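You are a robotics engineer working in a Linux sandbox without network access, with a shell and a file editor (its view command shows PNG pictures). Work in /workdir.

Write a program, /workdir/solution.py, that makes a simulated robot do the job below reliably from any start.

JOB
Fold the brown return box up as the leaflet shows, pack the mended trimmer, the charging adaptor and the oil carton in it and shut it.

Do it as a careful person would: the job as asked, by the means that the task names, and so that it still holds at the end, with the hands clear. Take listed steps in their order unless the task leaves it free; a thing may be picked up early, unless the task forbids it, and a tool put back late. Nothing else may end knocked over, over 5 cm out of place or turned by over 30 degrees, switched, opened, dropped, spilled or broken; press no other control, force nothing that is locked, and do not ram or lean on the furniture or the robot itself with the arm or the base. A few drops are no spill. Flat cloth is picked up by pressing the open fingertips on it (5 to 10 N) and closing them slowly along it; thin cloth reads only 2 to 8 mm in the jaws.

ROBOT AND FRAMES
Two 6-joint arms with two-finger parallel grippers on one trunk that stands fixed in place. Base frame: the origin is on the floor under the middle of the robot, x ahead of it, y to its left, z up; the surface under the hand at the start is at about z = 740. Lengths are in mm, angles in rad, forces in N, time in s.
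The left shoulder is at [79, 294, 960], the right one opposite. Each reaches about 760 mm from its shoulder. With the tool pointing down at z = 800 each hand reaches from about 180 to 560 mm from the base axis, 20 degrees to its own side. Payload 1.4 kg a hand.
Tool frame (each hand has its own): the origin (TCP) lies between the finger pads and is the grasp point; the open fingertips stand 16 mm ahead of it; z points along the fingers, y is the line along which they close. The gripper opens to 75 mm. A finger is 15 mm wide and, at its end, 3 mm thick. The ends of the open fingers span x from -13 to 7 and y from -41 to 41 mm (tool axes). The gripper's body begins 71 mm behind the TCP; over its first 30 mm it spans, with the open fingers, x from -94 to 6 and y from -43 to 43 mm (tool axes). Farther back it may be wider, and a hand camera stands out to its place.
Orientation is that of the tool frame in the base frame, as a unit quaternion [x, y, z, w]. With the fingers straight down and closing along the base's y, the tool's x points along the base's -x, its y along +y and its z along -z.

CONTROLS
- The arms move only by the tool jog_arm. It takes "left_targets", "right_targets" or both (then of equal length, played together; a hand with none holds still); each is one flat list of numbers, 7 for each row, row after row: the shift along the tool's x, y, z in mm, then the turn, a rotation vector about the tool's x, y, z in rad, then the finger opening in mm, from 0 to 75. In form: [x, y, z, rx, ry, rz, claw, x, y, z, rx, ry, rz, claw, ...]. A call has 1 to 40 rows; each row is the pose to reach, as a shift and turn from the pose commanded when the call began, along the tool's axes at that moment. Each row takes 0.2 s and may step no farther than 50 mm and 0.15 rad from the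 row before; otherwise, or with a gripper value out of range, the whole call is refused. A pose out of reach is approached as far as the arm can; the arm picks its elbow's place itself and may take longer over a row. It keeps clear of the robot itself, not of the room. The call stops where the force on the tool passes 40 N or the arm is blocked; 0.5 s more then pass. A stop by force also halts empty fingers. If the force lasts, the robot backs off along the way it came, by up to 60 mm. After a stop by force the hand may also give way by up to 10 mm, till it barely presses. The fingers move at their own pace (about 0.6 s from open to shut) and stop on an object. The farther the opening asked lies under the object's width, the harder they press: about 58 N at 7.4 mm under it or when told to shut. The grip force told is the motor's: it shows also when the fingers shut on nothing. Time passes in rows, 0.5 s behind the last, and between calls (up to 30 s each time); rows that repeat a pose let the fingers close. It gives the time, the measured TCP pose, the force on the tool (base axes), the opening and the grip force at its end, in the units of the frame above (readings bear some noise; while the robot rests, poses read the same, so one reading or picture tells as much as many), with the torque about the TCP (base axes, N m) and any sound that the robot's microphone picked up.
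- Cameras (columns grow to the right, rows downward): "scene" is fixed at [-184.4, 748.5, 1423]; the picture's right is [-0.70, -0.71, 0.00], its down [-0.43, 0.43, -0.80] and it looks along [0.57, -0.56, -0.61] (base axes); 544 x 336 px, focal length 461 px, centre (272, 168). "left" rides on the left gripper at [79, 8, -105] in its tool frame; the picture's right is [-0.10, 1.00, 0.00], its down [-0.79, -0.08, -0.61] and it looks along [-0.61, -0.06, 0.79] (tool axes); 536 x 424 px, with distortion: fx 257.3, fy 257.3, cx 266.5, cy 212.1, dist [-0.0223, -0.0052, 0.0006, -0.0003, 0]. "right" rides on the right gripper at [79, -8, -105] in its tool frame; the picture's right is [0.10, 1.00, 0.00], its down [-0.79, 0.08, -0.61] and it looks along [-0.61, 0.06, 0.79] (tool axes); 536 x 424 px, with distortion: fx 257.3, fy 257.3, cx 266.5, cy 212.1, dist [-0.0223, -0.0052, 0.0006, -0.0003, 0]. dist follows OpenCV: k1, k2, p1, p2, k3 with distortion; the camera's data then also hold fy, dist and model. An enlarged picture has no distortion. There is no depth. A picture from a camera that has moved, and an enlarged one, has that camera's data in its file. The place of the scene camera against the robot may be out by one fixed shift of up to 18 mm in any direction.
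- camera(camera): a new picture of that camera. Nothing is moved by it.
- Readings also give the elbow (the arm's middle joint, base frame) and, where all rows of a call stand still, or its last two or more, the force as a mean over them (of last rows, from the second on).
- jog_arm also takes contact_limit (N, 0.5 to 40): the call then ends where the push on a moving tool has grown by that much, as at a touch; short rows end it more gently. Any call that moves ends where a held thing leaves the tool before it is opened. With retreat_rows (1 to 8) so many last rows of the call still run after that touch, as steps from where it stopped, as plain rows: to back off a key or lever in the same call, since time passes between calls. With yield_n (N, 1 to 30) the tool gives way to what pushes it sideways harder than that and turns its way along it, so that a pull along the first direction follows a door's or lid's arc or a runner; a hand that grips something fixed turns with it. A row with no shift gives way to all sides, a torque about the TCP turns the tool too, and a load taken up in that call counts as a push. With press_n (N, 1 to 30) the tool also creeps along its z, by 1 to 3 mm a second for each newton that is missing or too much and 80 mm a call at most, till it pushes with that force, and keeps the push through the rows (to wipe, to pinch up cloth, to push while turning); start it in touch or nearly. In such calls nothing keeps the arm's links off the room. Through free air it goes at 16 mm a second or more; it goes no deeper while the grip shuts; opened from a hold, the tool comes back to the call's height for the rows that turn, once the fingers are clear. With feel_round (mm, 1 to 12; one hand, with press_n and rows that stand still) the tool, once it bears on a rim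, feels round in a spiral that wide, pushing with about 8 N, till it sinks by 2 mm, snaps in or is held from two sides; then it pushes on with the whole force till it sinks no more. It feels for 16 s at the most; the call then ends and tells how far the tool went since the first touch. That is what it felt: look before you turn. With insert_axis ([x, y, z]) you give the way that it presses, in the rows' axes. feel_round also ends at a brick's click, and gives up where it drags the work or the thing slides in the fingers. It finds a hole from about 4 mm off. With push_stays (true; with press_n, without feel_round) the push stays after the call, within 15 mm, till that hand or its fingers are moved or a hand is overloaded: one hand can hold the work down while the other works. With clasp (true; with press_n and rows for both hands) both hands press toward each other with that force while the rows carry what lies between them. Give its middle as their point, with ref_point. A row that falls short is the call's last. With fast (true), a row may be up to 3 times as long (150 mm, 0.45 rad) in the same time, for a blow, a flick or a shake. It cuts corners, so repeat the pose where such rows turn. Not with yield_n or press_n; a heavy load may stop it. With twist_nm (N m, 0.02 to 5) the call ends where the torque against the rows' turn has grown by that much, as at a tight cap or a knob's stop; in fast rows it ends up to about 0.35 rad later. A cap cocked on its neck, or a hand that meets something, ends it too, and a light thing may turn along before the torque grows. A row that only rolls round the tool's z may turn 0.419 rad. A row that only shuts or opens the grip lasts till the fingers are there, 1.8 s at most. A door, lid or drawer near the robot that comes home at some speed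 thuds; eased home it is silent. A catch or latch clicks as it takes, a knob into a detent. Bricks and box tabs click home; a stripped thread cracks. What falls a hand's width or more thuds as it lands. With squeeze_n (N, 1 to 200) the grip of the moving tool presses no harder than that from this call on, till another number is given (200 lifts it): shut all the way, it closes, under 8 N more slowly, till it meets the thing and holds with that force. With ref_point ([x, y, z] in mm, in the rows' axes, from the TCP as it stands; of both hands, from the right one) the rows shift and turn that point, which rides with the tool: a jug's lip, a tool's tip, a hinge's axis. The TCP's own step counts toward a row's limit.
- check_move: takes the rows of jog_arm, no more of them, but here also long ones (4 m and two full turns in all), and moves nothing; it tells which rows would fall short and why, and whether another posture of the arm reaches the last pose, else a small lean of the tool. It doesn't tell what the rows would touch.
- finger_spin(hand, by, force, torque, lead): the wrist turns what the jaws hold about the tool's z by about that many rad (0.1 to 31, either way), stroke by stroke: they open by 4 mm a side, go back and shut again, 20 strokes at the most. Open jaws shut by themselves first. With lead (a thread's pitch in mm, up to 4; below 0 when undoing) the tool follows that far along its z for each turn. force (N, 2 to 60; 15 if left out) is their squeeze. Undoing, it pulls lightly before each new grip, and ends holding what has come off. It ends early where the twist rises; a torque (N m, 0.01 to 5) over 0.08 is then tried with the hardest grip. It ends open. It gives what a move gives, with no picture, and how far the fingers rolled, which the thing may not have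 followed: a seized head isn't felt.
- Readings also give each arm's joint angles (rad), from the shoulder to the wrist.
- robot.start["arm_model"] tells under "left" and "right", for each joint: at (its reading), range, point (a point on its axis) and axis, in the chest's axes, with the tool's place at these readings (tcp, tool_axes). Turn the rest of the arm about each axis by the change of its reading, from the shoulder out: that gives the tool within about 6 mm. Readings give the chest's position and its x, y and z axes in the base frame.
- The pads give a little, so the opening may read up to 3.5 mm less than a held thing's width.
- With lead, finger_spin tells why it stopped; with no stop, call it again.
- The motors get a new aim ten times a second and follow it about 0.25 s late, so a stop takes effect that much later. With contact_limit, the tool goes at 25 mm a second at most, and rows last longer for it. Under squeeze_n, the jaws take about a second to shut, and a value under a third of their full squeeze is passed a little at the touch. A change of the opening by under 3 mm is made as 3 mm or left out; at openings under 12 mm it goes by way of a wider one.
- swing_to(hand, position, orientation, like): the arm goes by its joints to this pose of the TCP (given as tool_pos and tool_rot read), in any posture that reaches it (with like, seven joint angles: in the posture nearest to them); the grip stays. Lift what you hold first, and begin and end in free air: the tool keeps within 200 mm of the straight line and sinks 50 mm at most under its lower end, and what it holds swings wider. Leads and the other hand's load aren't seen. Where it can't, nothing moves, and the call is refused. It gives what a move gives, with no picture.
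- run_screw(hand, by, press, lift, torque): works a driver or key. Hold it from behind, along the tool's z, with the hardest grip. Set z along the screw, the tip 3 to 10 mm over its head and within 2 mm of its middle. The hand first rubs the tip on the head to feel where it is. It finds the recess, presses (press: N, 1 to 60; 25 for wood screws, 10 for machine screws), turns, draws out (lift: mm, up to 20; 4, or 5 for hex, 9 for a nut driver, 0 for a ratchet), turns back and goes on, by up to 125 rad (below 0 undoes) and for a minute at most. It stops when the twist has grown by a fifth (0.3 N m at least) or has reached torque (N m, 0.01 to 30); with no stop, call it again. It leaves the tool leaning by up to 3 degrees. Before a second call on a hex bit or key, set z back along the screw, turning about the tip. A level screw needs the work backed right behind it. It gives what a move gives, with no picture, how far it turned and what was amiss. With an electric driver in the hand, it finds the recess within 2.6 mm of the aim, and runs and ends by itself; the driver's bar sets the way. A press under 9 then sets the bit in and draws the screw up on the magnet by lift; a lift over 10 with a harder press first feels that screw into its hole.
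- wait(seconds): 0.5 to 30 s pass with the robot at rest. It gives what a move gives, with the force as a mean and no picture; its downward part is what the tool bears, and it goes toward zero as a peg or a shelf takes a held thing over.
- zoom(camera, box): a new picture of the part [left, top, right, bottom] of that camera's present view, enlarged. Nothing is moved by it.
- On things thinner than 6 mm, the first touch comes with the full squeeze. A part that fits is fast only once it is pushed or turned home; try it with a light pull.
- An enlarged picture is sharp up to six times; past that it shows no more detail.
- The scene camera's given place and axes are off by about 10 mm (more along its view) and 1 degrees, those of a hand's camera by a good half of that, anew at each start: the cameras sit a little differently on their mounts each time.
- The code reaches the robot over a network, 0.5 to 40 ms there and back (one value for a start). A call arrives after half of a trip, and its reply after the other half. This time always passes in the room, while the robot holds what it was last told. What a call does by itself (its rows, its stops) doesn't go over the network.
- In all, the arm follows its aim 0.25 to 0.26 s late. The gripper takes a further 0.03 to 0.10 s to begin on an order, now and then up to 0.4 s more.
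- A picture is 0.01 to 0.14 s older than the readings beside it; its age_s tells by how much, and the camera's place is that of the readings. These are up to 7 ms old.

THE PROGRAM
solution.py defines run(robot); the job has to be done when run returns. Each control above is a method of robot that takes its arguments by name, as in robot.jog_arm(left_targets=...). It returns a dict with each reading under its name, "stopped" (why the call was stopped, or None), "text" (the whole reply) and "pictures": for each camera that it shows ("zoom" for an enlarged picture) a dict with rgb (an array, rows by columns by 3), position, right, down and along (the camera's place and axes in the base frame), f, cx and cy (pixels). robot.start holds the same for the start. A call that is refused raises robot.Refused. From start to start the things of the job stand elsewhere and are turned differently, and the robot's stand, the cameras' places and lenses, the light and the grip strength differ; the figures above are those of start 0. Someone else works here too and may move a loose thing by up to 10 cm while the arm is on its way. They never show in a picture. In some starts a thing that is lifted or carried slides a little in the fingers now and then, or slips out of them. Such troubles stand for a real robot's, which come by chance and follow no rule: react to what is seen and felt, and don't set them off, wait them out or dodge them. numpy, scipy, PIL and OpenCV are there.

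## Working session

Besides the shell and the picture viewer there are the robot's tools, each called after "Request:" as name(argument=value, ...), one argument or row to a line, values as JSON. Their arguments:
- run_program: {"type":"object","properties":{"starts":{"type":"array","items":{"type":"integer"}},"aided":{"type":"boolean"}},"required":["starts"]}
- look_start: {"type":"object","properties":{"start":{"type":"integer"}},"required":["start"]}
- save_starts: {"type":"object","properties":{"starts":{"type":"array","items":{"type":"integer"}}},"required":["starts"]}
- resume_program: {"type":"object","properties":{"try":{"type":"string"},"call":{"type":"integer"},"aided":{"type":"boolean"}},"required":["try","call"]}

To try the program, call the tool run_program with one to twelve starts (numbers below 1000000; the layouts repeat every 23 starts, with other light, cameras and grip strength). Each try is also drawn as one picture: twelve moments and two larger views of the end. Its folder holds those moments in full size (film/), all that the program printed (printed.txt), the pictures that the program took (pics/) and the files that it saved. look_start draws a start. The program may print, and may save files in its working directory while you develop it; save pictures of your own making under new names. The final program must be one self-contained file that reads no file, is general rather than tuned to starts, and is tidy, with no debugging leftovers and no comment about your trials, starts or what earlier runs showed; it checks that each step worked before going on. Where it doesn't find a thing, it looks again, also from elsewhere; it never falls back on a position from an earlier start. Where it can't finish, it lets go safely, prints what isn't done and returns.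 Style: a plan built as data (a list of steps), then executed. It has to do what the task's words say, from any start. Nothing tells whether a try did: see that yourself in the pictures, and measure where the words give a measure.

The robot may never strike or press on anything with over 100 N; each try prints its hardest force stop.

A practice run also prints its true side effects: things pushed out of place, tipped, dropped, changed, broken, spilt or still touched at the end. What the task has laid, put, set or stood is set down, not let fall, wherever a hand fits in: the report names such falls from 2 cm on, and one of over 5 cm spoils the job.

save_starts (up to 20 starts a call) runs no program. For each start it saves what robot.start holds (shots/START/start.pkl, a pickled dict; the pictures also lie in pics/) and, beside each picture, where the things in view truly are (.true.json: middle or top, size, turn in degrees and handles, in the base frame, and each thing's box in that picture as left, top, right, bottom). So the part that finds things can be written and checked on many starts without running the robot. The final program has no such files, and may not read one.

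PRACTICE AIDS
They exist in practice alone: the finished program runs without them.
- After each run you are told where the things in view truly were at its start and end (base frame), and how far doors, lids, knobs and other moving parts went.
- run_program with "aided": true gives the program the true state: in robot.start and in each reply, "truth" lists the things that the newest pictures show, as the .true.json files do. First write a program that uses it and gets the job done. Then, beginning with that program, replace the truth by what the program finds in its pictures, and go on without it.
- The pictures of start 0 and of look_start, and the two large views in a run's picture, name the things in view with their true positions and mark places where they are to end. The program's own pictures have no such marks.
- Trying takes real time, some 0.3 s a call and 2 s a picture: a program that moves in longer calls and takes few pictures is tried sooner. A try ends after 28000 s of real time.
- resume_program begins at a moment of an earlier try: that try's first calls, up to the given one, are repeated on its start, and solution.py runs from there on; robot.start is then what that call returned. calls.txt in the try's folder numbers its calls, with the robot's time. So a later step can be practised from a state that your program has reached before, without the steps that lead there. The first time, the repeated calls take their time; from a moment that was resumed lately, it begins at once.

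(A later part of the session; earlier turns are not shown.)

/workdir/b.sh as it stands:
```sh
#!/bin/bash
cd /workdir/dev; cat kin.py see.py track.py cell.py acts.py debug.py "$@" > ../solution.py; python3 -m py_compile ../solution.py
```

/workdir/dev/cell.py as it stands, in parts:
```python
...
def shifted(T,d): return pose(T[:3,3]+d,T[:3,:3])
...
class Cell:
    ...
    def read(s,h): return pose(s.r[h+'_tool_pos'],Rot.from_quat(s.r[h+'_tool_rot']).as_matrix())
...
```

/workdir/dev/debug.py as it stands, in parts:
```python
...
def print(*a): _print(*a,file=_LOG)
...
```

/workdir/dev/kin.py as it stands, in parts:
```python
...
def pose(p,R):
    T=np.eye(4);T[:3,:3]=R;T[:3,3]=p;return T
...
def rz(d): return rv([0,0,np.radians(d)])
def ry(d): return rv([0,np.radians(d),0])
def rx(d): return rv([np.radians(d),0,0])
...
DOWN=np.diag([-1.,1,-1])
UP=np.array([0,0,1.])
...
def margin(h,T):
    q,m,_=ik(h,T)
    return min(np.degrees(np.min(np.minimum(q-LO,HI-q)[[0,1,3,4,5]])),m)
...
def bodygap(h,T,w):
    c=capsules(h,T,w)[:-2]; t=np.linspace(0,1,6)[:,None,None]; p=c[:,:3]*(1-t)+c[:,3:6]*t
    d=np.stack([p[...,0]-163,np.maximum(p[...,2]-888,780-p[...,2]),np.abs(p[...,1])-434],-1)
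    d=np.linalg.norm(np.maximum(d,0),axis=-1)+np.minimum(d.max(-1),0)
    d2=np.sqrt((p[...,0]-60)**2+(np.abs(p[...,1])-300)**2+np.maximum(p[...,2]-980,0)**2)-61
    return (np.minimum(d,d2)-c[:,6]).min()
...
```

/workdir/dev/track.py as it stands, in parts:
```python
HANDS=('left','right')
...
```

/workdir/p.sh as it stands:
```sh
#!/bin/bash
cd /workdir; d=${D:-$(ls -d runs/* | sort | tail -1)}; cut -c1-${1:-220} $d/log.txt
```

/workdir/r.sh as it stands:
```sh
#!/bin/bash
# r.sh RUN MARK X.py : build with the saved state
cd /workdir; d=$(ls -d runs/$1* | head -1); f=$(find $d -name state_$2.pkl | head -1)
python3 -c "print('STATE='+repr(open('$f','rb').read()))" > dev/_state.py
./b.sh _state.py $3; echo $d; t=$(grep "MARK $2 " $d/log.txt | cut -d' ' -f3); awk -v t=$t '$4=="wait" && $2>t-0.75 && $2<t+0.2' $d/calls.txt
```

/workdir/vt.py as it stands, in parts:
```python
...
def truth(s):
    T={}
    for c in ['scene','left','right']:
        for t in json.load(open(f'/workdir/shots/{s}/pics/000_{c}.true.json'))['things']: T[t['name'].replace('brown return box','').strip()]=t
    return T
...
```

```bash
cd /workdir; cat dev/see.py dev/track.py; cat dev/e23.py dev/e24.py dev/e25.py dev/e26.py; cat dry.py tools.py
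```

```text
import cv2
TABLE=740.
CARD=2.6
def mirror(half): return list(half)+[(-u,v) for u,v in reversed(half)]
G=dict(su=153.,e0=104.,e1=151.5,ef=141.7,eb=140.,ech=9.5,ecv=20.,fw=101.5,iw0=98.,iw1=96.,iv=193.,tab=2.5,t0=40.,t1=72.,s0=38.,s1=74.,sv0=82.3,sv1=78.,bw=101.5,lw=97.5,
       w0=145.,wa=109.,wav=150.,wb=120.,wbv=160.,wc=131.,wcv=175.,w1=138.5,w1v=191.,w2v=277.,w3v=294.,f0=92.,f1=81.,fv=344.,sh=83.2)
G.update({'e0': 105.6, 'e1': 151.1, 'ef': 142.9, 'eb': 141.6, 'ech': 9.9, 'ecv': 20.2, 'fw': 102.1, 'iw0': 99.1, 'iw1': 96.4, 'iv': 193.2, 'tab': 2.9, 't0': 39.8, 't1': 71.7, 's0': 38.0, 's1': 74.1, 'sv0': 82.5, 'sv1': 77.0, 'bw': 101.5, 'lw': 98.2, 'w0': 144.0, 'wa': 110.6, 'wav': 149.1, 'wb': 121.0, 'wbv': 159.0, 'wc': 131.3, 'wcv': 174.5, 'w1': 140.0, 'w1v': 191.8, 'w2v': 277.5, 'w3v': 294.2, 'f0': 92.2, 'f1': 80.4, 'fv': 343.3, 'sh': 83.2})
def make_panels(G):
    g=type('g',(),G); X,Y=np.array([1.,0,0]),np.array([0,1.,0])
    P={'base':(None,None,None,mirror([(101.5,-86.7),(101.5,86.7)]))}
    P['front']=('base',(0,-86.7),-X,mirror([(g.fw,-137.7),(g.fw,-86.7)]))
    P['top']=('front',(0,-137.7),-X,mirror([(g.iw0,-144.4),(g.iw0,-137.7)]))
    P['inner']=('top',(0,-144.4),-X,mirror([(g.t0,-g.iv),(g.t0+1,-g.iv-g.tab),(g.t1-1,-g.iv-g.tab),(g.t1,-g.iv),(g.iw1,-g.iv),(g.iw0,-144.4)]))
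    P['back']=('base',(0,86.7),X,mirror([(g.bw,86.7),(g.bw,137.6)]))
    P['lid']=('back',(0,137.6),X,mirror([(g.lw,137.6),(g.lw,301)]))
    P['flap']=('lid',(0,301),X,mirror([(g.f0,301),(g.f1,g.fv)]))
    for n,s in (('near',-1),('far',1)):
        def m(pts): return [(s*u,v) for u,v in pts][::s]
        P[n]=('base',(s*101.5,0),-s*Y,m([(101.5,-g.sh),(g.su,-g.sh),(g.su,g.sh),(101.5,g.sh)]))
        P[n+' front ear']=(n,(0,-83.2),-X,m([(g.e0,-g.ef),(g.e1-g.ech,-g.ef),(g.e1,-g.ef+g.ecv),(g.e1,-83.2),(g.e0,-83.2)]))
        P[n+' back ear']=(n,(0,83.2),X,m([(g.e0,83.2),(g.e1,83.2),(g.e1,g.eb-g.ecv),(g.e1-g.ech,g.eb),(g.e0,g.eb)]))
        P[n+' wing']=('lid',(s*97.5,0),-s*Y,m([(g.lw,g.w0),(g.wa,g.wav),(g.wb,g.wbv),(g.wc,g.wcv),(g.w1,g.w1v),(g.w1,g.w2v),(g.lw,g.w3v)]))
    holes=[[(a,-g.sv0),(a,-g.sv1),(b,-g.sv1),(b,-g.sv0)] for a,b in ((g.s0,g.s1),(-g.s1,-g.s0))]
    return P,holes
PANELS,SLOTS=make_panels(G)
def inside(poly,q):
    poly=np.asarray(poly,float); a,b=poly[None],np.roll(poly,-1,0)[None]; q=q[:,None]
    cross=(a[...,1]>q[...,1])!=(b[...,1]>q[...,1])
    x=a[...,0]+(q[...,1]-a[...,1])*(b[...,0]-a[...,0])/np.where(cross,b[...,1]-a[...,1],1)
    return (cross&(q[...,0]<x)).sum(1)%2==1
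def outline(panels,slots,counts=None,pitch=5.):
    out=[];cs=[]
    for name,poly in [(n,p[3]) for n,p in panels.items()]+[('base',s) for s in slots]:
        poly=np.array(poly,float)
        for a,b in zip(poly,np.roll(poly,-1,0)):
            L=np.linalg.norm(b-a); t=(b-a)/L; n=np.array([t[1],-t[0]])
            if counts is None:
                k=int((L-2)/pitch+0.5); s=(1+(L-2)*(np.arange(k)+.5)/max(k,1))/L; p=a+(b-a)*s[:,None]
                if k:
                    cut=~np.any([inside(o[3],p+n*.6) for nn,o in panels.items() if nn!=name],0); s=s[cut]
                cs.append(s)
            else: s=counts[len(cs)]; cs.append(s)
            out+=[(list(panels).index(name),*(a+(b-a)*x),*n) for x in s]
    return np.array(out),cs
EDGES,_COUNTS=outline(PANELS,SLOTS)
def panel_poses(angles):
    T={}
    for n,(parent,pivot,axis,_) in PANELS.items():
        if parent is None: T[n]=pose([0,0,CARD/2],np.eye(3)); continue
        R=rv(axis*np.radians(angles.get(n,0.))); c=np.array([*pivot,0.])
        T[n]=T[parent]@pose(c-R@c,R)
    return T
def xf(T,p): return np.asarray(p,float)@T[:3,:3].T+T[:3,3]
def nudge(x): return pose(x[:3],rv(np.radians(x[3:6])))
MOUNT={h:pose([79,8*s,-105],np.array([[-.097*s,.9953,0],[-.787,-.0767*s,-.6121],[-.6093,-.0594*s,.7908]]).T) for h,s in (('left',1),('right',-1))}
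for _h in MOUNT:
    _u,_s,_v=np.linalg.svd(MOUNT[_h][:3,:3]); MOUNT[_h][:3,:3]=_u@_v
class View:
    def __init__(s,pic,cast=None):
        s.rgb=np.asarray(pic['rgb'],np.float32); s.h,s.w=s.rgb.shape[:2]
        s.f=np.array([pic['f'],pic.get('fy',pic['f'])]); s.c=np.array([pic['cx'],pic['cy']])-.5
        s.dist=np.array(pic.get('dist',np.zeros(5)),float)
        u,_,v=np.linalg.svd(np.c_[pic['right'],pic['down'],pic['along']]); s.told=pose(pic['position'],u@v)
        s.cast=s.find_cast(cast)
        s.bal=s.rgb/np.exp([s.cast[0],0,s.cast[1]]).astype(np.float32)
        s.brown=s.bal@np.float32([1,-.3,-.7]); s.lum=s.rgb.mean(-1)
    def find_cast(s,known):
        im=cv2.GaussianBlur(s.rgb,(0,0),1.5)[::2,::2]; im=im[(im.mean(-1)>35)&(im.max(-1)<250)]+1
        ea,eb=np.arange(-.4,.7,.01),np.arange(-.7,.2,.01)
        H=np.histogram2d(np.log(im[:,0]/im[:,1]),np.log(im[:,2]/im[:,1]),bins=[ea,eb])[0]; H=cv2.GaussianBlur(H,(0,0),2)
        S=np.sqrt(H)+np.sqrt(np.roll(H,(-33,12),(0,1)))
        c,r=(np.array([-.08,-.25]),.16) if known is None else (known,.05)
        A,B=np.meshgrid(ea[:-1]+.005,eb[:-1]+.005,indexing='ij'); S[np.hypot(A-c[0],B-c[1])>r]=-1
        i=np.unravel_index(S.argmax(),S.shape); return np.array([A[i],B[i]])
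    def project(s,c):
        z=np.maximum(c[...,2:],1e-3); q=c[...,:2]/z; x,y=q[...,0],q[...,1]
        k1,k2,p1,p2,k3=s.dist; r2=np.minimum(x*x+y*y,3); k=1+r2*(k1+r2*(k2+r2*k3))
        return np.stack([x*k+2*p1*x*y+p2*(r2+2*x*x),y*k+p1*(r2+2*y*y)+2*p2*x*y],-1)*s.f+s.c
    def rays(s,px):
        px=np.asarray(px,float); q=(px-s.c)/s.f; one=np.ones(q.shape[:-1]+(1,))
        for _ in range(4): q=q-(s.project(np.concatenate([q,one],-1))-px)/s.f
        return np.concatenate([q,one],-1)
    def within(s,px,m=3): return (px[...,0]>m)&(px[...,0]<s.w-1-m)&(px[...,1]>m)&(px[...,1]<s.h-1-m)
    def profile(s,img,p,n,R):
        t=np.c_[-n[:,1],n[:,0]]; d=np.arange(-R-4,R+4.1,.5); out=0
        for k in (-2,-1,0,1,2):
            q=((p+t*k*1.2)[:,None]+n[:,None]*d[None,:,None]).astype(np.float32)
            out=out+cv2.remap(img,q[...,0],q[...,1],cv2.INTER_LINEAR,borderMode=cv2.BORDER_REPLICATE)/5
        return out
    def find_edges(s,img,p,n,R,either=None,floor=4.,least=.1):
        """offset along n at which img drops, and the drop's strength"""
        pr=s.profile(img,p,n,R); k=np.arange(-8,9)*.5; ker=(-k*np.exp(-k*k/2/1.1**2)); ker/=ker[ker>0].sum()
        step=cv2.filter2D(pr,-1,ker[None].astype(np.float32))[:,8:-8]
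        level=cv2.dilate(np.abs(pr),np.ones((1,13),np.uint8))[:,8:-8]
        sc=step/(level+floor)
        if either is not None: sc=np.where(either[:,None],np.abs(sc),sc)
        d=np.arange(-R,R+.1,.5); i=(sc*np.exp(-d*d/2/(R*1.1)**2)).argmax(1); ok=(i>0)&(i<len(d)-1); r=np.arange(len(i)); i=np.clip(i,1,len(d)-2)
        st=np.abs(step)
        for _ in range(2): i=np.clip(i+np.argmax([st[r,i-1],st[r,i],st[r,i+1]],0)-1,1,len(d)-2)
        a,b,c=st[r,i-1],st[r,i],st[r,i+1]
        off=d[i]+.5*np.clip((a-c)/np.minimum(2*(a-2*b+c),-1e-6),-.5,.5)
        return off,np.where(ok&(sc[r,i]>least),sc[r,i],0)
def solve(fun,x,x0,sigma,weights,scale,rounds=3):
    """robust Gauss-Newton with a Gaussian prior; returns x, residuals, covariance"""
    prior=np.diag(1/sigma**2) if sigma.ndim==1 else np.linalg.inv(sigma)
    for _ in range(rounds):
        r=fun(x); J=np.stack([(fun(x+e)-r)/.02 for e in np.eye(len(x))*.02],1)
        w=weights/(1+(r/scale)**2)**2
        H=J.T@(J*w[:,None])+prior
        x=x-np.linalg.solve(H,J.T@(w*r)+prior@(x-x0))
    return x,fun(x),np.linalg.inv(H)
FINGER=np.array([(7,0,16),(-4,0,16),(7,3,16),(-4,3,16),(7,7.5,-12),(-28,7.5,-16),(-28,0,-16),(7,0,-66),(9,26,-66),(-58,0,-48),(-58,26,-50),(-58,0,-66)],float)
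BODY=np.array([(x,y,z) for x in (-94,9) for y in (-52,52) for z in (-50 if x<0 else -64,-101)],float)
def hand_hulls(w):
    return [FINGER*[1,s,1]+[0,s*w/2,0] for s in (-1,1)]+[BODY]
def hull_mask(view,hulls,grow):
    m=np.zeros((view.h,view.w),np.uint8)
    for c in hulls:
        c=c[c[:,2]>5]
        if len(c)>2: cv2.fillConvexPoly(m,cv2.convexHull(np.clip(view.project(c),-3000,3000).astype(np.int32)),1)
    return cv2.dilate(m,cv2.getStructuringElement(cv2.MORPH_ELLIPSE,(2*grow+1,2*grow+1)))
def hits(T,eye,X,skip,beyond=False):
    """which sight lines from eye to the points X meet a panel before (or beyond) them"""
    out=np.zeros(len(X),bool)
    for i,(n,Tp) in enumerate(T.items()):
        Ti=inv(Tp); e=xf(Ti,eye); p=xf(Ti,X); dz=e[2]-p[:,2]; s=e[2]/np.where(np.abs(dz)<1e-6,1e-6,dz)
        L=np.linalg.norm(p-e,axis=1)
        m=((s-1)*L>-4 if beyond else ((1-s)*L>1.5)&(s>0))&(skip!=i)
        if m.any(): out[m]|=inside(PANELS[n][3],(e+(p[m]-e)*s[m,None])[:,:2])
    return out
def edge_points(angles,side,E=None):
    E=EDGES if E is None else E
    T=np.array(list(panel_poses(angles).values()))[E[:,0].astype(int)]
    X=np.einsum('nij,nj->ni',T[:,:3,:3],np.c_[E[:,1:3],side*CARD/2])+T[:,:3,3]
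    return X,T
def match_edges(view,C,angles,mask,R,E=None):
    """C: the camera in the box frame. Returns the edge samples in view, their side, image normals, found places, weights."""
    E=EDGES if E is None else E
    X,T=edge_points(angles,np.zeros(len(E)),E); eye=C[:3,3]; Ci=inv(C)
    side=np.sign(((eye-X)*T[:,:3,2]).sum(1)); X=X+T[:,:3,2]*(side*CARD/2)[:,None]
    N=np.einsum('nij,nj->ni',T[:,:3,:2],E[:,3:5]); c=xf(Ci,X); p=view.project(c)
    t=view.project(xf(Ci,X+np.cross(T[:,:3,2],N)))-p; n=np.c_[t[:,1],-t[:,0]]; ln=np.linalg.norm(n,axis=1); n/=ln[:,None]+1e-9
    out=((view.project(xf(Ci,X+N))-p)*n).sum(1); n*=np.where(out<0,-1,1)[:,None]
    ok=(c[:,2]>25)&view.within(p,4)&(np.abs(out)>.12*view.f[0]/np.linalg.norm(c,axis=1))&(ln>.1)
    for k in (-.6,0,.6):
        q=np.clip(np.round(p+n*k*R),0,[view.w-1,view.h-1]).astype(int); ok&=mask[q[:,1],q[:,0]]==0
    I=np.flatnonzero(ok); P=panel_poses(angles); own=E[I,0]
    I=I[~(hits(P,eye,X[I],own)|hits(P,eye,X[I]-N[I]*2.5,own))]
    if not len(I): return I,side[I],n[I],p[I],np.zeros(0)
    on_card=hits(P,eye,X[I]+N[I]*1.5,E[I,0],beyond=True)
    cut_seen=(unit_rows(eye-X[I])*N[I]).sum(1)>.25
    off,sc=view.find_edges(view.brown,p[I],n[I],R,either=on_card&~cut_seen)
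    w=np.minimum(sc/.35,1)*np.where(on_card&~cut_seen,.5,1)*np.minimum(ln[I]*5/4,1)
    return I,side[I],n[I],p[I]+n[I]*off[:,None],w
def unit_rows(v): return v/np.linalg.norm(v,axis=-1,keepdims=True)
def find_blank(view,C,mask):
    """coarse place of the flat blank from a camera at C (base frame): pose and score"""
    cell=5.; x,y=np.meshgrid(np.arange(-50,1000,cell),np.arange(-500,900,cell),indexing='ij')
    c=xf(inv(C),np.stack([x,y,x*0+TABLE+CARD],-1)); p=view.project(c); q=p.astype(np.float32)
    ratio=cv2.GaussianBlur(view.brown,(0,0),1.2)/(cv2.GaussianBlur(view.bal[...,1],(0,0),1.2)+4)
    ev=np.where(ratio>.27,1.,np.where(view.lum>30,-1.,-.5)).astype(np.float32)*(mask==0)
    ev=cv2.remap(ev,q[...,0],q[...,1],cv2.INTER_LINEAR)*(view.within(p)&(c[...,2]>50)&(np.hypot(c[...,0],c[...,1])<1.6*c[...,2]))
    best=(-1e9,None)
    for yaw in np.arange(-45,76,3.):
        t=np.zeros((161,161),np.uint8)
        for P in PANELS.values(): cv2.fillPoly(t,[np.round(((np.array(P[3])@rz(yaw)[:2,:2].T)[:,::-1]/cell+80)*8).astype(np.int32)],1,shift=3)
        t=t+.999*(cv2.dilate(t,np.ones((7,7),np.uint8))-t)*-1.
        S=cv2.filter2D(ev.astype(np.float32),-1,t.astype(np.float32),borderType=cv2.BORDER_CONSTANT); i=np.unravel_index(S.argmax(),S.shape)
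        if S[i]>best[0]: best=(S[i],pose([x[i],y[i],TABLE],rz(yaw)))
    return best[1],best[0]*cell*cell/1.3e5
def fit_box(view,C,angles,mask,free=None,shift=15.,turn=3.,radii=(16,10,6,3,2.5),S=None):
    """refines the camera's pose C in the box frame and the free fold angles {name: sigma}"""
    free=free or {}; names=list(free); x0=np.r_[np.zeros(6),[angles.get(n,0.) for n in names]]; x=x0.copy()
    sigma=np.diag(np.r_[[shift]*3,[turn]*3,[free[n] for n in names]]**2.)
    if S is not None: sigma[:6,:6]=S
    def state(x): return C@nudge(x),{**angles,**dict(zip(names,x[6:]))}
    cov=sigma; good=0; I=[]
    for R in radii:
        I,side,n,q,w=match_edges(view,*state(x),mask,R)
        if len(I)<8: return C,angles,dict(good=0,seen=len(I),cov=sigma,rms=9.,x=x0)
        def fun(x):
            Cx,a=state(x); return ((view.project(xf(inv(Cx),edge_points(a,side,EDGES[I])[0]))-q)*n).sum(1)
        x,r,cov=solve(fun,x,x0,sigma,w/(R/4+.5)**2,R*.5)
        good=(w>0)&(np.abs(r)<1.2)
    return (*state(x),dict(x=x,good=int(good.sum()),seen=len(I),cov=cov,rms=float(np.sqrt(np.mean(r[good]**2))) if good.any() else 9.,pts=(q,w,r)))
TIP_LINES=[((6.5,2.3,14.5),(6.5,6.2,-8),9),((6.5,7.4,-12.5),(6.5,13.2,-26),4),((6.5,.3,15.9),(6.5,1.9,15.9),3),((4.5,-.3,16.3),(-3.5,-.3,16.3),4),((-6,-.3,14.6),(-16,-.3,3),5)]
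def tip_samples(w):
    X,D,S=[],[],[]
    for s in (-1,1):
        for a,b,n in TIP_LINES:
            a,b=[np.array(p)*[1,s,1]+[0,s*(w/2+.7),0] for p in (a,b)]
            X+=list(a+(b-a)*np.linspace(0,1,n)[:,None]); D+=[unit(b-a)]*n; S+=[s]*n
    return np.array(X),np.array(D),np.array(S)
def fit_mount(view,M,w):
    """the camera's pose in the tool frame from the outline of the open fingertips"""
    X,D,S=tip_samples(w); light=cv2.GaussianBlur(view.lum,(0,0),.6)
    def outline(M):
        Mi=inv(M); p=view.project(xf(Mi,X)); t=unit_rows(view.project(xf(Mi,X+D))-p); n=np.c_[t[:,1],-t[:,0]]
        core=view.project(xf(Mi,np.c_[S*0+2,S*(w/2+3),S*0-8]))
        return p,n*np.sign(((p-core)*n).sum(1))[:,None]
    L=np.log(cv2.GaussianBlur(view.lum,(0,0),1.)+8); gx,gy=cv2.Sobel(L,-1,1,0)/8,cv2.Sobel(L,-1,0,1)/8
    p,n=outline(M); d=np.arange(-45,46); found=[]
    for s in (-1,1):
        q=np.round(p[S==s]).astype(int); iy,ix=q[:,1,None,None]+d[:,None],q[:,0,None,None]+d
        found.append(np.clip(gx[iy,ix]*n[S==s,0,None,None]+gy[iy,ix]*n[S==s,1,None,None],-.08,.08).mean(0))
    reach=np.ones((13,31),np.uint8); a,b=found
    i=np.unravel_index((a+cv2.dilate(b.astype(np.float32),reach)).argmax(),a.shape)
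    j=np.unravel_index((b-9*((np.abs(d-d[i[0]])[:,None]>6)|(np.abs(d-d[i[1]])>15))).argmax(),b.shape)
    q=p+np.where(S[:,None]<0,[d[i[1]],d[i[0]]],[d[j[1]],d[j[0]]]); x0=np.zeros(6); x=x0; sigma=np.array([6,6,6,.4,.4,.8]); wt=np.ones(len(p))
    def fun(x): return ((view.project(xf(inv(M@nudge(x)),X))-q)*n).sum(1)
    x,r,_=solve(fun,x,x0,sigma,wt*4,100)
    for R in (3,2,1.5):
        p,n=outline(M@nudge(x)); off,sc=view.find_edges(light,p,-n,R); q=p-n*off[:,None]
        x,r,_=solve(fun,x,x0,sigma,(sc>0)*6.,R*.5)
    good=(sc>0)&(np.abs(r)<.8)
    return M@nudge(x),min(good[S<0].mean(),good[S>0].mean()),x
HANDS=('left','right')
OTHER={'left':'right','right':'left'}
def twist(T): return np.r_[T[:3,3],np.degrees(Rot.from_matrix(T[:3,:3]).as_rotvec())]
class Tracker:
    """Kalman filter over the box's place and each arm's error (joint offsets, shift, local rest)."""
    LOCAL=np.array([1.5,1.5,1.2,.5,.5,.35])
    ARM=np.r_[.7,1,1,3,2,3,6,6,5,LOCAL]
    AT={'left':3,'right':18}
    def __init__(s):
        s.x=np.zeros(33); s.P=np.diag(np.r_[30,30,5,s.ARM,s.ARM]**2); s.last={}; s._ref={}
    def box(s,x=None):
        x=s.x if x is None else x; return pose([x[0],x[1],TABLE],rz(x[2]))
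    def set_box(s,B,mm,deg):
        s.x[:3]=B[0,3],B[1,3],np.degrees(np.arctan2(B[1,0],B[0,0])); s.P[:3]=0; s.P[:,:3]=0; s.loosen(mm,deg)
    def loosen(s,mm,deg): s.P[:3,:3]+=np.diag([mm,mm,deg])**2
    def true(s,h,T,x=None):
        a=(s.x if x is None else x)[s.AT[h]:][:15]; key=(h,a[:6].tobytes())
        if key not in s._ref:
            ref=pose([380,100 if h=='left' else -100,790],DOWN); s._ref[key]=bend(h,ref,a[:6])[:3,3]-ref[:3,3]
        T=bend(h,T,a[:6])
        return pose(T[:3,3]-s._ref[key]+a[6:9]+a[9:12],rv(np.radians(a[12:15]))@T[:3,:3])
    def read(s,h,want):
        T=want
        for _ in range(3):
            t=s.true(h,T); T=pose(T[:3,3]+want[:3,3]-t[:3,3],want[:3,:3]@t[:3,:3].T@T[:3,:3])
        return T
    def travel(s,h,T):
        if h in s.last:
            d=twist(inv(s.last[h])@T); k=np.exp(-np.hypot(np.hypot(np.linalg.norm(d[:3])/250,np.linalg.norm(d[3:])/70),.08))
            i=slice(s.AT[h]+9,s.AT[h]+15); s.x[i]*=k; s.P[i]*=k; s.P[:,i]*=k; s.P[i,i]+=np.diag(s.LOCAL**2*(1-k*k))
        s.last[h]=T
    def predict(s,h,T,M):
        s.travel(h,T)
        def cam(x): return inv(s.box(x))@s.true(h,T,x)@M
        C=cam(s.x); J=np.zeros((6,33))
        for i in (0,1,2,*range(s.AT[h],s.AT[h]+15)): J[:,i]=twist(inv(C)@cam(s.x+np.eye(33)[i]*.05))/.05
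        return C,J,J@s.P@J.T
    def update(s,J,S,step,cov):
        K=s.P@J.T@np.linalg.inv(S); s.x=s.x+K@step; s.P=s.P-K@(S-cov)@K.T; s._ref={}
def run(robot):
    c=begin(robot)
    fold_up(c,'far',93); c.mark('far')
    slide(c,425,110,3); c.mark('slid')
    fold_up(c,'near',93); c.mark('sides')
def run(robot):
    c=begin(robot)
    raise_wall(c); press_rim(c); c.mark('wall')
def run(robot):
    c=begin(robot)
    fold_up(c,'near wing',95); c.mark('nearwing')
    fold_up(c,'far wing',95); c.mark('wings')
    fold_up(c,'flap',97); c.mark('flap')
def trial(p,tag,inset,extra,sq,press):
    c,h=p.c,p.h; reach=p.crease.reach; dip=-(np.degrees(CARD/reach)+extra); w=reach+inset+6; out=[]; ims=[]
    c.move(h,p.way(dip,w,inset,65),p.way(dip,w,inset,14),rest=1); c.look(h); off=c.settle(h,p.way(dip,w,inset,11),axes=(1,1,0))
    c.move(h,*[v._replace(T=shifted(v.T,off)) for v in (p.way(dip,w,inset),p.way(dip,w,inset,press=press))],step=8,rest=1)
    c.move(h,p.way(dip,reach,inset-1.5,press=press,jaws=reach-9),rest=7,squeeze_n=sq)
    def state():
        w=c.width(h); v=c.last[0]; q=v.project(xf(inv(c.mount[h]),[0,0,14])); r=c.robot.zoom(camera=h,box=[int(q[0]-62),int(q[1]-26),int(q[0]+62),int(q[1]+22)]); c.truth(r); im=r['pictures']['zoom']['rgb']; ims.append(cv2.resize(im,(520,200)))
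        m=c.inbox(h); z=m[:3,2]; t=xf(m,p.way(0,w,0).at)
        out.append('r%.1f a%.1f w%.1f g%.0f F%.0f'%(np.degrees(np.arcsin(z@p.crease.out)),c.angles.get(p.name,0),w,c.r[h+'_finger_force'],c.r[h+'_contact_force'][2]))
    state(); w=c.width(h); d=max(reach-.5-w,0)
    for r in (2,7,13):
        c.move(h,p.way(r,w,-d,CARD+.4+d*np.sin(np.radians(r)),press,reach-9),turn=.08,rest=1); state()
    print(tag,'in',inset,'x',extra,'sq',sq,'P',press,'|',' | '.join(out)); Image.fromarray(np.vstack(ims)).save(f'z_{tag}.png')
    c.move(h,p.way(0,w,inset,press=6,jaws=w+4),p.way(0,w+8,inset,8),step=14); c.move(h,p.way(0,75,15,75),rest=1); c.locate(h)
def run(robot):
    c=begin(robot); p=Pinch(c,'near wing')
    for tag,a in zip('abcde',((3,1.8,9,17),(3,4,9,17),(3,1.8,15,26),(6,3,15,26),(6,3,22,30))): trial(p,tag,*a)
    print(c.tell())
import sys,os,pickle,numpy as np
from vt import trueB,truth
s_=int(sys.argv[1]); src=open('/workdir/solution.py').read(); start_=pickle.load(open(f'shots/{s_}/start.pkl','rb')); truth_=truth(s_)
os.makedirs('tmp/dry',exist_ok=True); os.chdir('tmp/dry'); N={}; exec(src,N); N['print']=print; globals().update({k:v for k,v in N.items() if k not in('print','truth')})
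if len(sys.argv)>2: truth_['']['centre'][:2]=map(float,sys.argv[2:4]); truth_['']['yaw']=float(sys.argv[4])
class Mock:
    def __init__(m): m.start=dict(start_); m.r=dict(start_,stopped=None,text=''); m.n=0
    def T(m,h): return pose(m.r[h+'_tool_pos'],Rot.from_quat(m.r[h+'_tool_rot']).as_matrix())
    def put(m,h,T,w): m.r[h+'_tool_pos']=T[:3,3]; m.r[h+'_tool_rot']=Rot.from_matrix(T[:3,:3]).as_quat(); m.r[h+'_width']=w
    def jog_arm(m,**k):
        m.n+=1; T0={h:m.T(h) for h in HANDS}; T=dict(T0); w={h:m.r[h+'_width'] for h in HANDS}; rows={h:np.reshape(k[h+'_targets'],(-1,7)) for h in HANDS if h+'_targets' in k}; worst=[99,99,99]
        for i in range(len(list(rows.values())[0])):
            for h in rows: r=rows[h][i]; T[h]=T0[h]@pose(r[:3],rv(r[3:6])); w[h]=r[6]
            worst=np.minimum(worst,[gap(T['left'],w['left'],T['right'],w['right']),min(bodygap(h,T[h],w[h]) for h in rows),min(margin(h,T[h]) for h in rows)])
        if worst[0]<6 or worst[1]<4 or worst[2]<2:
            f=sys._getframe().f_back
            while f.f_back and f.f_code.co_name in('play','move','move_both','settle'): f=f.f_back
            print('!!!',f.f_code.co_name,src.split('\n')[f.f_lineno-1].strip()[:70],'| gap,body,margin',worst.round())
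        m.r=dict(m.r)
        for h in HANDS: m.put(h,T[h],w[h] if 'squeeze_n' not in k else 46)
        return m.r
    def wait(m,**k): return m.r
    def zoom(m,**k): return {}
def picture(c,h): c.tb=truth_['']; c.seen={}
Dev.picture=picture; Dev.look=lambda c,h,*a,**k: picture(c,h) or True; Dev.show=lambda *a,**k:None; Dev.peek=lambda c,*a,**k:picture(c,0); Dev.snap=lambda *a:None
_leave=Pinch.leave
def leave(p,roll,inset): p.c.angles[p.name]=min(p.c.angles.get(p.name,0)+33,85); _leave(p,roll,inset)
Pinch.leave=leave
def locate(c,h,*a):
    f=sys._getframe().f_back; picture(c,h)
    if f.f_code.co_name=='fold_ear' and 'wide' in f.f_locals: c.angles[f.f_locals['ear']]=86
Dev.locate=locate
N['DRY']=True; M=Mock()
if 'STATE' in N:
    d=pickle.loads(N['STATE'])
    for h in HANDS: M.put(h,d['cmd'][h],d['w'][h])
    M.start=M.r
N['run'](M); print('dry ok',M.n)
from PIL import Image
import sys
def montage(paths,out,cols=3,scale=1.0):
    ims=[Image.open(p).convert('RGB') for p in paths]
    if scale!=1: ims=[i.resize((int(i.width*scale),int(i.height*scale)),Image.LANCZOS) for i in ims]
    W=max(i.width for i in ims);H=max(i.height for i in ims)
    rows=(len(ims)+cols-1)//cols
    o=Image.new('RGB',(W*cols,H*rows))
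    for i,im in enumerate(ims): o.paste(im,((i%cols)*W,(i//cols)*H))
    o.save(out)
if __name__=='__main__':
    montage(sys.argv[4:],sys.argv[1],int(sys.argv[2]),float(sys.argv[3]))
```

```bash
cd /workdir; ls runs/052_start13 runs/052_start13/film; ./p.sh | tail -30; cat vt.py; cat shots/13/pics/*scene*.true.json | head -c 5000; ls start0/pics
```

```text
runs/052_start13:
calls.txt
film
film.png
fit_bad175.png
fit_bad194.png
fit_bad195.png
fit_bad196.png
fit_bad213.png
fit_bad214.png
fit_bad215.png
fit_bad216.png
fit_bad219.png
fit_bad220.png
fit_bad221.png
fit_bad222.png
log.txt
pics
printed.txt
solution.py
state_flap.pkl
state_nearwing.pkl
state_wings.pkl

runs/052_start13/film:
00_769s.png
01_810s.png
02_855s.png
03_901s.png
04_949s.png
05_1000s.png
06_1000s.png
07_1054s.png
08_1110s.png
09_1168s.png
10_1233s.png
11_1243s.png
  plan left [-60, 1, 0, 44.0] | None spare 17 1.6s
  SET flap 0.4 
    draw l tip [-57. 303.   1.] F [-1. -2. 10.] w 42.4 g 0
    edge l tip [-58. 305.  -0.] F [-2. -2. 20.] w 41.0 g 9
  PEEK roll 44 w 39.4 grip 9.0 t1142 box 407,146,2 y-2 t0 flap=47
  SET flap 21.4 box 407,146,1 y-2 t0 flap=21
    shut l tip [-57. 303.   0.] F [ 0.  0. 15.] w 38.3 g 12
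  PEEK roll 44 w 34.7 grip 7.2 t1162 box 408,148,2 y-2 t0 flap=69
  SET flap 35.8 box 408,147,1 y-2 t0 flap=36
    shut l tip [-58. 303.  -0.] F [ 3.  1. 13.] w 22.8 g 4
    clamp l tip [-58. 301.   1.] F [1. 2. 6.] w 2.8 g 10
  PEEK roll 44 w 2.8 grip 53.4 t1185 box 406,146,2 y-3 t0 flap=123 lid=2
  SET flap 68.8 box 405,146,2 y-4 t0 flap=69 lid=0
    over 169 49 20 l tip [-59. 259.   1.] F [ 1. -0. 10.] w 20.9 g 0
  PEEK  t1207 box 405,147,2 y-4 t0 flap=160
  look l BAD 57 142 est [402.8 147.5  -3.5] | box 405,145,2 y-4 t0 flap=94
  look l BAD 59 142 est [402.8 147.5  -3.5] | 
  look l BAD 48 144 est [402.8 147.5  -3.5] | 
  LOST: truth used
  look l BAD 60 143 est [405. 145.  -4.] | 
  SET flap 93.7 
    over 173 49 19 l tip [-58. 259.   1.] F [-1.  0. 10.] w 19.2 g 0
  PEEK  t1233 box 405,147,2 y-4 t0 flap=168
  look l BAD 63 147 est [403.7 145.   -3.8] | box 406,144,2 y-4 t0 flap=100
  look l BAD 62 147 est [403.7 145.   -3.8] | 
  look l BAD 44 145 est [403.7 145.   -3.8] | 
  LOST: truth used
  look l BAD 61 147 est [406. 144.  -4.] | 
  SET flap 100.2 
MARK flap 1242.7
import json, numpy as np, cv2
from PIL import Image
def load(p):
    d=json.load(open(p+'.json')); d={k:(np.array(v) if isinstance(v,list) else v) for k,v in d.items()}
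    d['rgb']=np.array(Image.open(p+'.png').convert('RGB')); return d
def camT(p):
    T=np.eye(4); R=np.c_[p['right'],p['down'],p['along']]; u,s,vt=np.linalg.svd(R); T[:3,:3]=u@vt; T[:3,3]=p['position']; return T
def proj(p,X,T=None):
    T=camT(p) if T is None else T
    c=(X-T[:3,3])@T[:3,:3]; x=c[...,0]/c[...,2]; y=c[...,1]/c[...,2]
    if 'dist' in p:
        k1,k2,p1,p2,k3=p['dist']; r2=np.minimum(x*x+y*y,4); f=1+k1*r2+k2*r2*r2
        x,y=x*f+2*p1*x*y+p2*(r2+2*x*x),y*f+p1*(r2+2*y*y)+2*p2*x*y
    return np.stack([p['f']*x+p['cx'],p.get('fy',p['f'])*y+p['cy']],-1)
def rect(ps,B,T=None,s=2.5,ur=(-170,170),vr=(-210,360),z=2.5):
    v,u=np.meshgrid(np.arange(vr[0],vr[1],1/s),np.arange(ur[0],ur[1],1/s))
    X=np.stack([u,v,u*0+z],-1)@B[:3,:3].T+B[:3,3]
    out=np.zeros(u.shape+(3,),np.uint8)
    for p in ps:
        q=(proj(p,X,T)-0.5).astype(np.float32); h,w=p['rgb'].shape[:2]
        im=cv2.remap(p['rgb'],q[...,0],q[...,1],cv2.INTER_CUBIC)
        m=(q[...,0]>2)&(q[...,0]<w-3)&(q[...,1]>2)&(q[...,1]<h-3); out[m]=im[m]
    return out
def truth(s):
    T={}
    for c in ['scene','left','right']:
        for t in json.load(open(f'/workdir/shots/{s}/pics/000_{c}.true.json'))['things']: T[t['name'].replace('brown return box','').strip()]=t
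    return T
def trueB(s):
    T=truth(s); b=T['']; yaw=np.radians(b['yaw'])
    if 'back wall' in T and 'inner wall' in T:
        d=np.array(T['back wall']['centre'])-np.array(T['inner wall']['centre']); yaw=np.arctan2(d[1],d[0])-np.pi/2
    B=np.eye(4);B[:2,:2]=[[np.cos(yaw),-np.sin(yaw)],[np.sin(yaw),np.cos(yaw)]];B[:3,3]=[b['centre'][0],b['centre'][1],740]; return B
{"time_s": 0.0, "things": [{"name": "brown return box", "centre": [415.0, 76.0, 741.0], "size": [203.0, 173.0, 3.0], "yaw": -4.0, "tilt": 0, "foot_top_z": [740.0, 743.0], "box": [192, 185, 302, 236]}, {"name": "mended trimmer", "centre": [373.0, -177.0, 752.0], "size": [127.0, 33.0, 24.0], "yaw": -173.0, "tilt": 0, "foot_top_z": [740.0, 764.0], "box": [255, 247, 319, 288]}, {"name": "brown return box inside", "top": [415.0, 77.0, 743.0], "size": [176.0, 136.0], "yaw": -4.0}, {"name": "charging adaptor", "centre": [474.0, -297.0, 752.0], "size": [68.0, 38.0, 25.0], "yaw": 2.0, "tilt": 0, "foot_top_z": [740.0, 765.0], "box": [355, 271, 379, 302]}, {"name": "oil carton", "centre": [589.0, -210.0, 752.0], "size": [72.0, 28.0, 24.0], "yaw": 174.0, "tilt": 0, "foot_top_z": [740.0, 764.0], "box": [370, 235, 386, 255]}, {"name": "brown return box left side", "centre": [288.0, 85.0, 741.0], "moves": "turns", "axis": [0.07, 1.0, 0.0], "pivot": [314.0, 83.0, 741.0], "now": 0.0, "shut_open": [90.0, 0.0], "box": [172, 202, 218, 242]}, {"name": "brown return box left back ear", "centre": [296.0, 196.0, 741.0], "handles": [[308.0, 217.0, 741.0]], "moves": "turns", "axis": [1.0, -0.07, 0.0], "pivot": [293.0, 168.0, 741.0], "now": 0.0, "shut_open": [90.0, 0.0], "box": [169, 192, 191, 206]}, {"name": "brown return box left front ear", "centre": [280.0, -28.0, 741.0], "handles": [[289.0, -51.0, 741.0]], "moves": "turns", "axis":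 [-1.0, 0.07, 0.0], "pivot": [282.0, 2.0, 741.0], "now": -0.0, "shut_open": [90.0, 0.0], "box": [196, 236, 227, 256]}, {"name": "brown return box back wall", "centre": [423.0, 188.0, 741.0], "moves": "turns", "axis": [1.0, -0.07, 0.0], "pivot": [421.0, 162.0, 741.0], "now": -0.0, "shut_open": [90.0, 0.0], "box": [186, 178, 268, 201]}, {"name": "brown return box front wall", "centre": [407.0, -36.0, 741.0], "moves": "turns", "axis": [-1.0, 0.07, 0.0], "pivot": [409.0, -11.0, 741.0], "now": -0.0, "shut_open": [90.0, 0.0], "box": [218, 215, 316, 250]}, {"name": "brown return box wall top", "centre": [405.0, -65.0, 741.0], "moves": "turns", "axis": [-1.0, 0.07, 0.0], "pivot": [405.0, -62.0, 741.0], "now": -0.0, "shut_open": [90.0, 0.0], "box": [229, 226, 315, 250]}, {"name": "brown return box inner wall", "centre": [403.0, -93.0, 741.0], "handles": [[402.0, -110.0, 741.0]], "moves": "turns", "axis": [-1.0, 0.07, 0.0], "pivot": [405.0, -68.0, 741.0], "now": -0.0, "shut_open": [90.0, 0.0], "box": [230, 228, 319, 264]}, {"name": "brown return box right side", "centre": [542.0, 67.0, 741.0], "moves": "turns", "axis": [-0.07, -1.0, 0.0], "pivot": [516.0, 69.0, 741.0], "now": 0.0, "shut_open": [90.0, 0.0], "box": [280, 193, 313, 215]}, {"name": "brown return box left lid wing", "centre": [314.0, 306.0, 741.0], "handles": [[300.0, 319.0, 741.0]], "moves": "turns", "axis": [0.07, 1.0, 0.0], "pivot": [334.0, 301.0, 741.0], "now": 0.0, "shut_open": [90.0, 0.0], "box": [165, 169, 187, 192]}, {"name": "brown return box lid", "centre": [430.0, 294.0, 741.0], "moves": "turns", "axis": [1.0, -0.07, 0.0], "pivot": [425.0, 213.0, 741.0], "now": 0.0, "shut_open": [90.0, 0.0], "box": [170, 157, 258, 192]}, {"name": "brown return box right back ear", "centre": [549.0, 178.0, 741.0], "handles":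 [[547.0, 201.0, 741.0]], "moves": "turns", "axis": [1.0, -0.07, 0.0], "pivot": [548.0, 150.0, 741.0], "now": 0.0, "shut_open": [90.0, 0.0]}]}000_left.json
000_left.png
000_right.json
000_right.png
000_scene.json
000_scene.png
```

```bash
cd /workdir; python3 tools.py tmp/m.png 2 1.2 runs/052_start13/film/11_1243s.png runs/052_start13/fit_bad222.png runs/052_start13/fit_bad195.png start0/pics/000_scene.png; ./r.sh 052 flap e25.py
```

```text
runs/052_start13
843 1242.7 s wait
```

View /workdir/tmp/m.png

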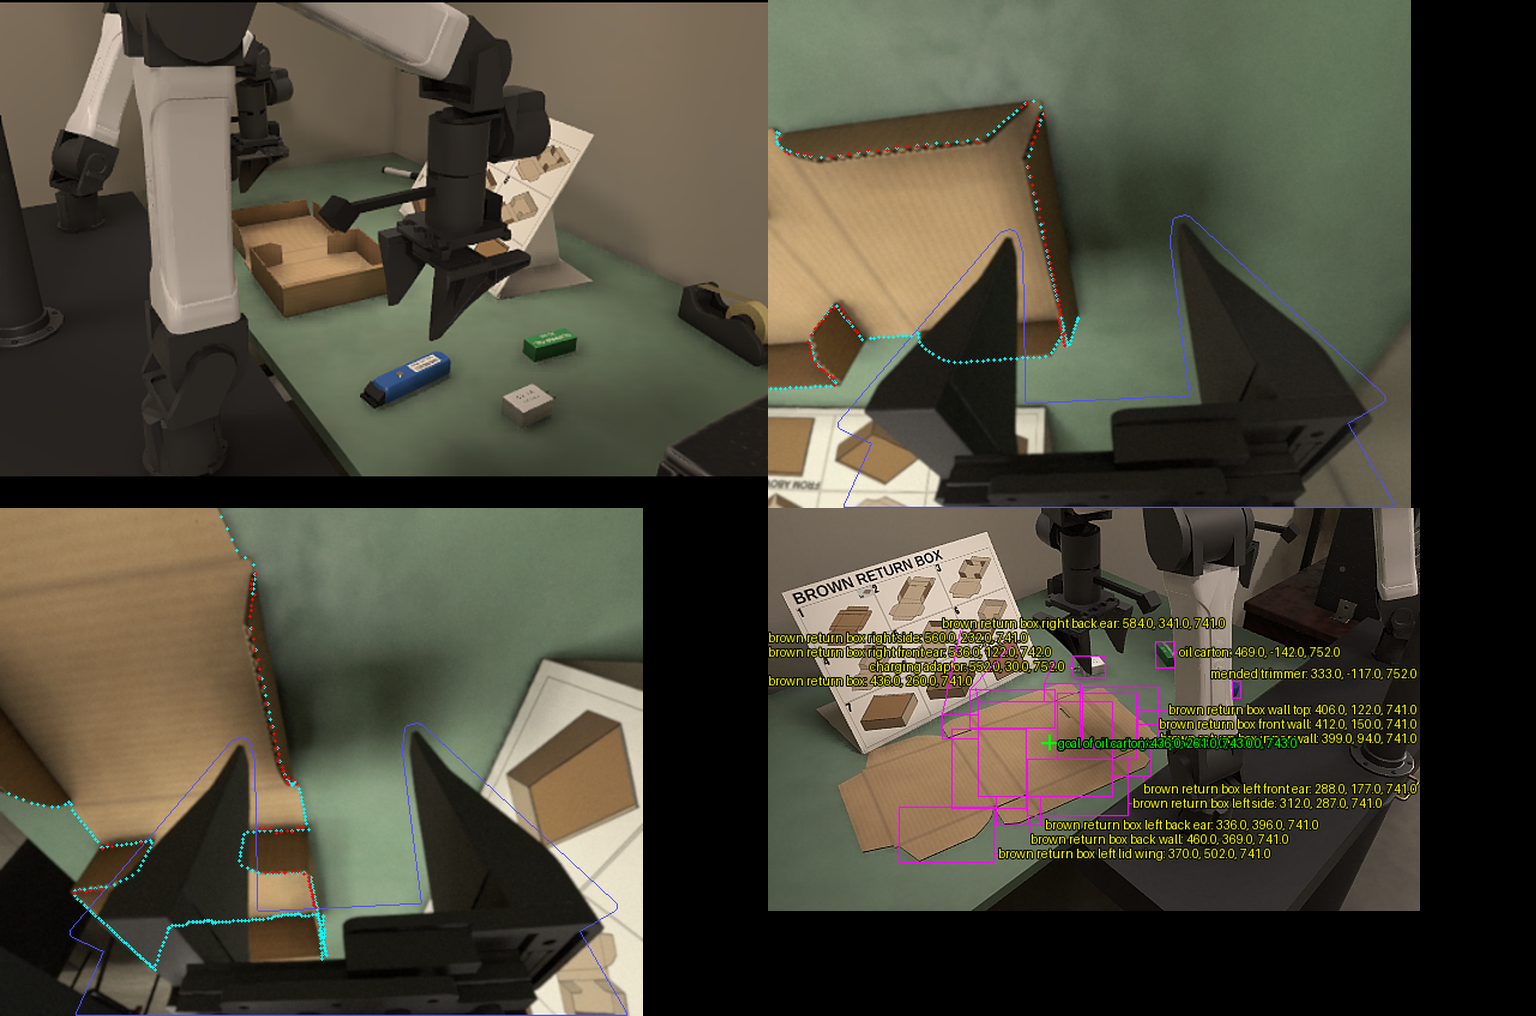

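```bash
cd /workdir; cat > t10.py <<'E'
import sys,numpy as np
from vt import truth
src=''.join(open('dev/'+f).read() for f in ('kin.py','see.py','track.py','cell.py')); exec(src)
for s in range(23):
    T=truth(s); b=T['']; line='%2d box %3.0f,%3.0f,%3.0f |'%(s,*b['centre'][:2],b['yaw'])
    for n in ('mended trimmer','charging adaptor','oil carton'):
        if n not in T: line+='   ---  |'; continue
        t=T[n]; best=None
        for h,flip,tau,rho in product(HANDS,(0,180),range(-48,49,6),(0,8,-8,16,-16,24,-24)):
            R=rz(t['yaw']+flip)@rx(rho)@DOWN@ry(tau); P=pose([*t['centre'][:2],758],R)
            m=min(margin(h,P),margin(h,shifted(P,UP*70)),bodygap(h,P,60))
            if m>8:
                cost=abs(tau)+2.5*abs(rho)+(h=='left')*10
                if best is None or cost<best[0]: best=(cost,h[0],tau,rho)
        line+=' %4.0f,%4.0f,%4.0f %-14s|'%(*t['centre'][:2],t['yaw'],best[1:] if best else None)
    print(line)
print([ (k,v['size']) for k,v in truth(3).items() if 'size' in v],[ (k,v['size']) for k,v in truth(8).items() if 'size' in v])
E
python3 t10.py; nproc
```

```text
 0 box 436,260,-12 |  333,-117,  14 ('r', 0, 0)   |  552,  30,  70 ('r', -36, 0) |  469,-142, 152 ('r', 0, 0)   |
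 1 box 450, 99,  2 |  507,-148,  16 ('r', 0, 0)   |  376,-335, 177 ('r', 0, 0)   |  569,-307, -99 ('r', 0, 0)   |
 2 box 324,239, 31 |  432,   9,  18 ('r', -6, 0)  |  265,-142, -18 ('r', 6, 0)   |  284, -58,-171 ('r', 0, 0)   |
 3 box 354, 88, -1 |  530,-230, 141 ('r', 0, 0)   |  224,-325,-150 ('r', 12, 0)  |  383,-392,-143 ('r', 0, 0)   |
 4 box 388,132,  8 |  464,-161,-176 ('r', 0, 0)   |  319,-219,  29 ('r', 0, 0)   |  435,-299,  94 ('r', 0, 0)   |
 5 box 380, 28,  4 |  527,-190,-167 ('r', -6, 0)  |  297,-235, -32 ('r', 0, 0)   |  384,-363,  89 ('r', 0, 0)   |
 6 box 452,115, 10 |  516,-214,  28 ('r', 0, 0)   |  506,-339,  -7 ('r', 0, 0)   |  315,-275, -99 ('r', 0, 0)   |
 7 box 480,190,-10 |  396, -81,   8 ('r', 0, 0)   |  456,-210, 108 ('r', 0, 0)   |  506, -86, -77 ('r', 0, 0)   |
 8 box 477, 83, -2 |  581,-183, -12 ('r', -18, 0) |  417,-340,-156 ('r', 0, 0)   |  537,-309,-112 ('r', 0, 0)   |
 9 box 387,118, -7 |  516,-151,-147 ('r', -6, 0)  |  517,-331, -91 ('r', 0, 0)   |  275,-158, -47 ('r', 0, 0)   |
10 box 320, 76,  7 |  332,-225,  20 ('r', 0, 0)   |  266,-310, -21 ('r', 6, 0)   |  188,-144,-167 ('r', 18, 0)  |
11 box 476,181, 21 |  521, -65,   6 ('r', -12, 0) |  495,-182, -45 ('r', 0, 0)   |  623,-143, -60 ('r', 0, -16) |
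12 box 510,237, 41 |  590,  12,-144 ('r', -36, 0) |  488,-143, 144 ('r', 0, 0)   |  643,-149, 145 ('r', -48, 0) |
13 box 415, 76, -4 |  373,-177,-173 ('r', 0, 0)   |  474,-297,   2 ('r', 0, 0)   |  589,-210, 174 ('r', -18, 0) |
14 box 529, 60, 29 |  603,-262,  80 ('r', 0, 8)   |  473,-240, 155 ('r', 0, 0)   |  362,-202, -33 ('r', 0, 0)   |
15 box 392,125, 38 |  301,-256,  32 ('r', 0, 0)   |  311,-131,-148 ('r', 0, 0)   |  421,-176,  94 ('r', 0, 0)   |
16 box 489, 90,  7 |  567,-153,-156 ('r', -18, 0) |  694,-199, 163 ('r', -48, 0) |  436,-190,-124 ('r', 0, 0)   |
17 box 360,138, 29 |  419,-252, 103 ('r', 0, 0)   |  251,-138,   2 ('r', 12, 0)  |  297,-267,-116 ('r', 0, 0)   |
18 box 367, 70,  3 |  425,-163, 146 ('r', 0, 0)   |  283,-177,  -9 ('r', 0, 0)   |  330,-319,-160 ('r', 0, 0)   |
19 box 337, 33, 18 |  551,-184,-124 ('r', -12, 0) |  330,-272,  63 ('r', 0, 0)   |  431,-226, 139 ('r', 0, 0)   |
20 box 440,207, -5 |  462, -89,-158 ('r', 0, 0)   |  444,-212, -57 ('r', 0, 0)   |  620, -35,-164 ('r', -36, 0) |
21 box 421, 32, 21 |  512,-218,-169 ('r', 0, 0)   |  256,-169,  86 ('r', 0, 0)   |  369,-243,-144 ('r', 0, 0)   |
22 box 433,194, 13 |  556,-121, 114 ('r', 0, -8)  |  337,-195,-156 ('r', 0, 0)   |  426,-115, 110 ('r', 0, 0)   |
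[('', [203.0, 173.0, 3.0]), ('mended trimmer', [127.0, 33.0, 24.0]), ('inside', [176.0, 136.0]), ('charging adaptor', [68.0, 38.0, 25.0]), ('oil carton', [72.0, 28.0, 24.0])] [('', [203.0, 173.0, 3.0]), ('mended trimmer', [127.0, 33.0, 24.0]), ('inside', [176.0, 136.0]), ('charging adaptor', [68.0, 38.0, 25.0]), ('oil carton', [72.0, 28.0, 24.0])]
2
```

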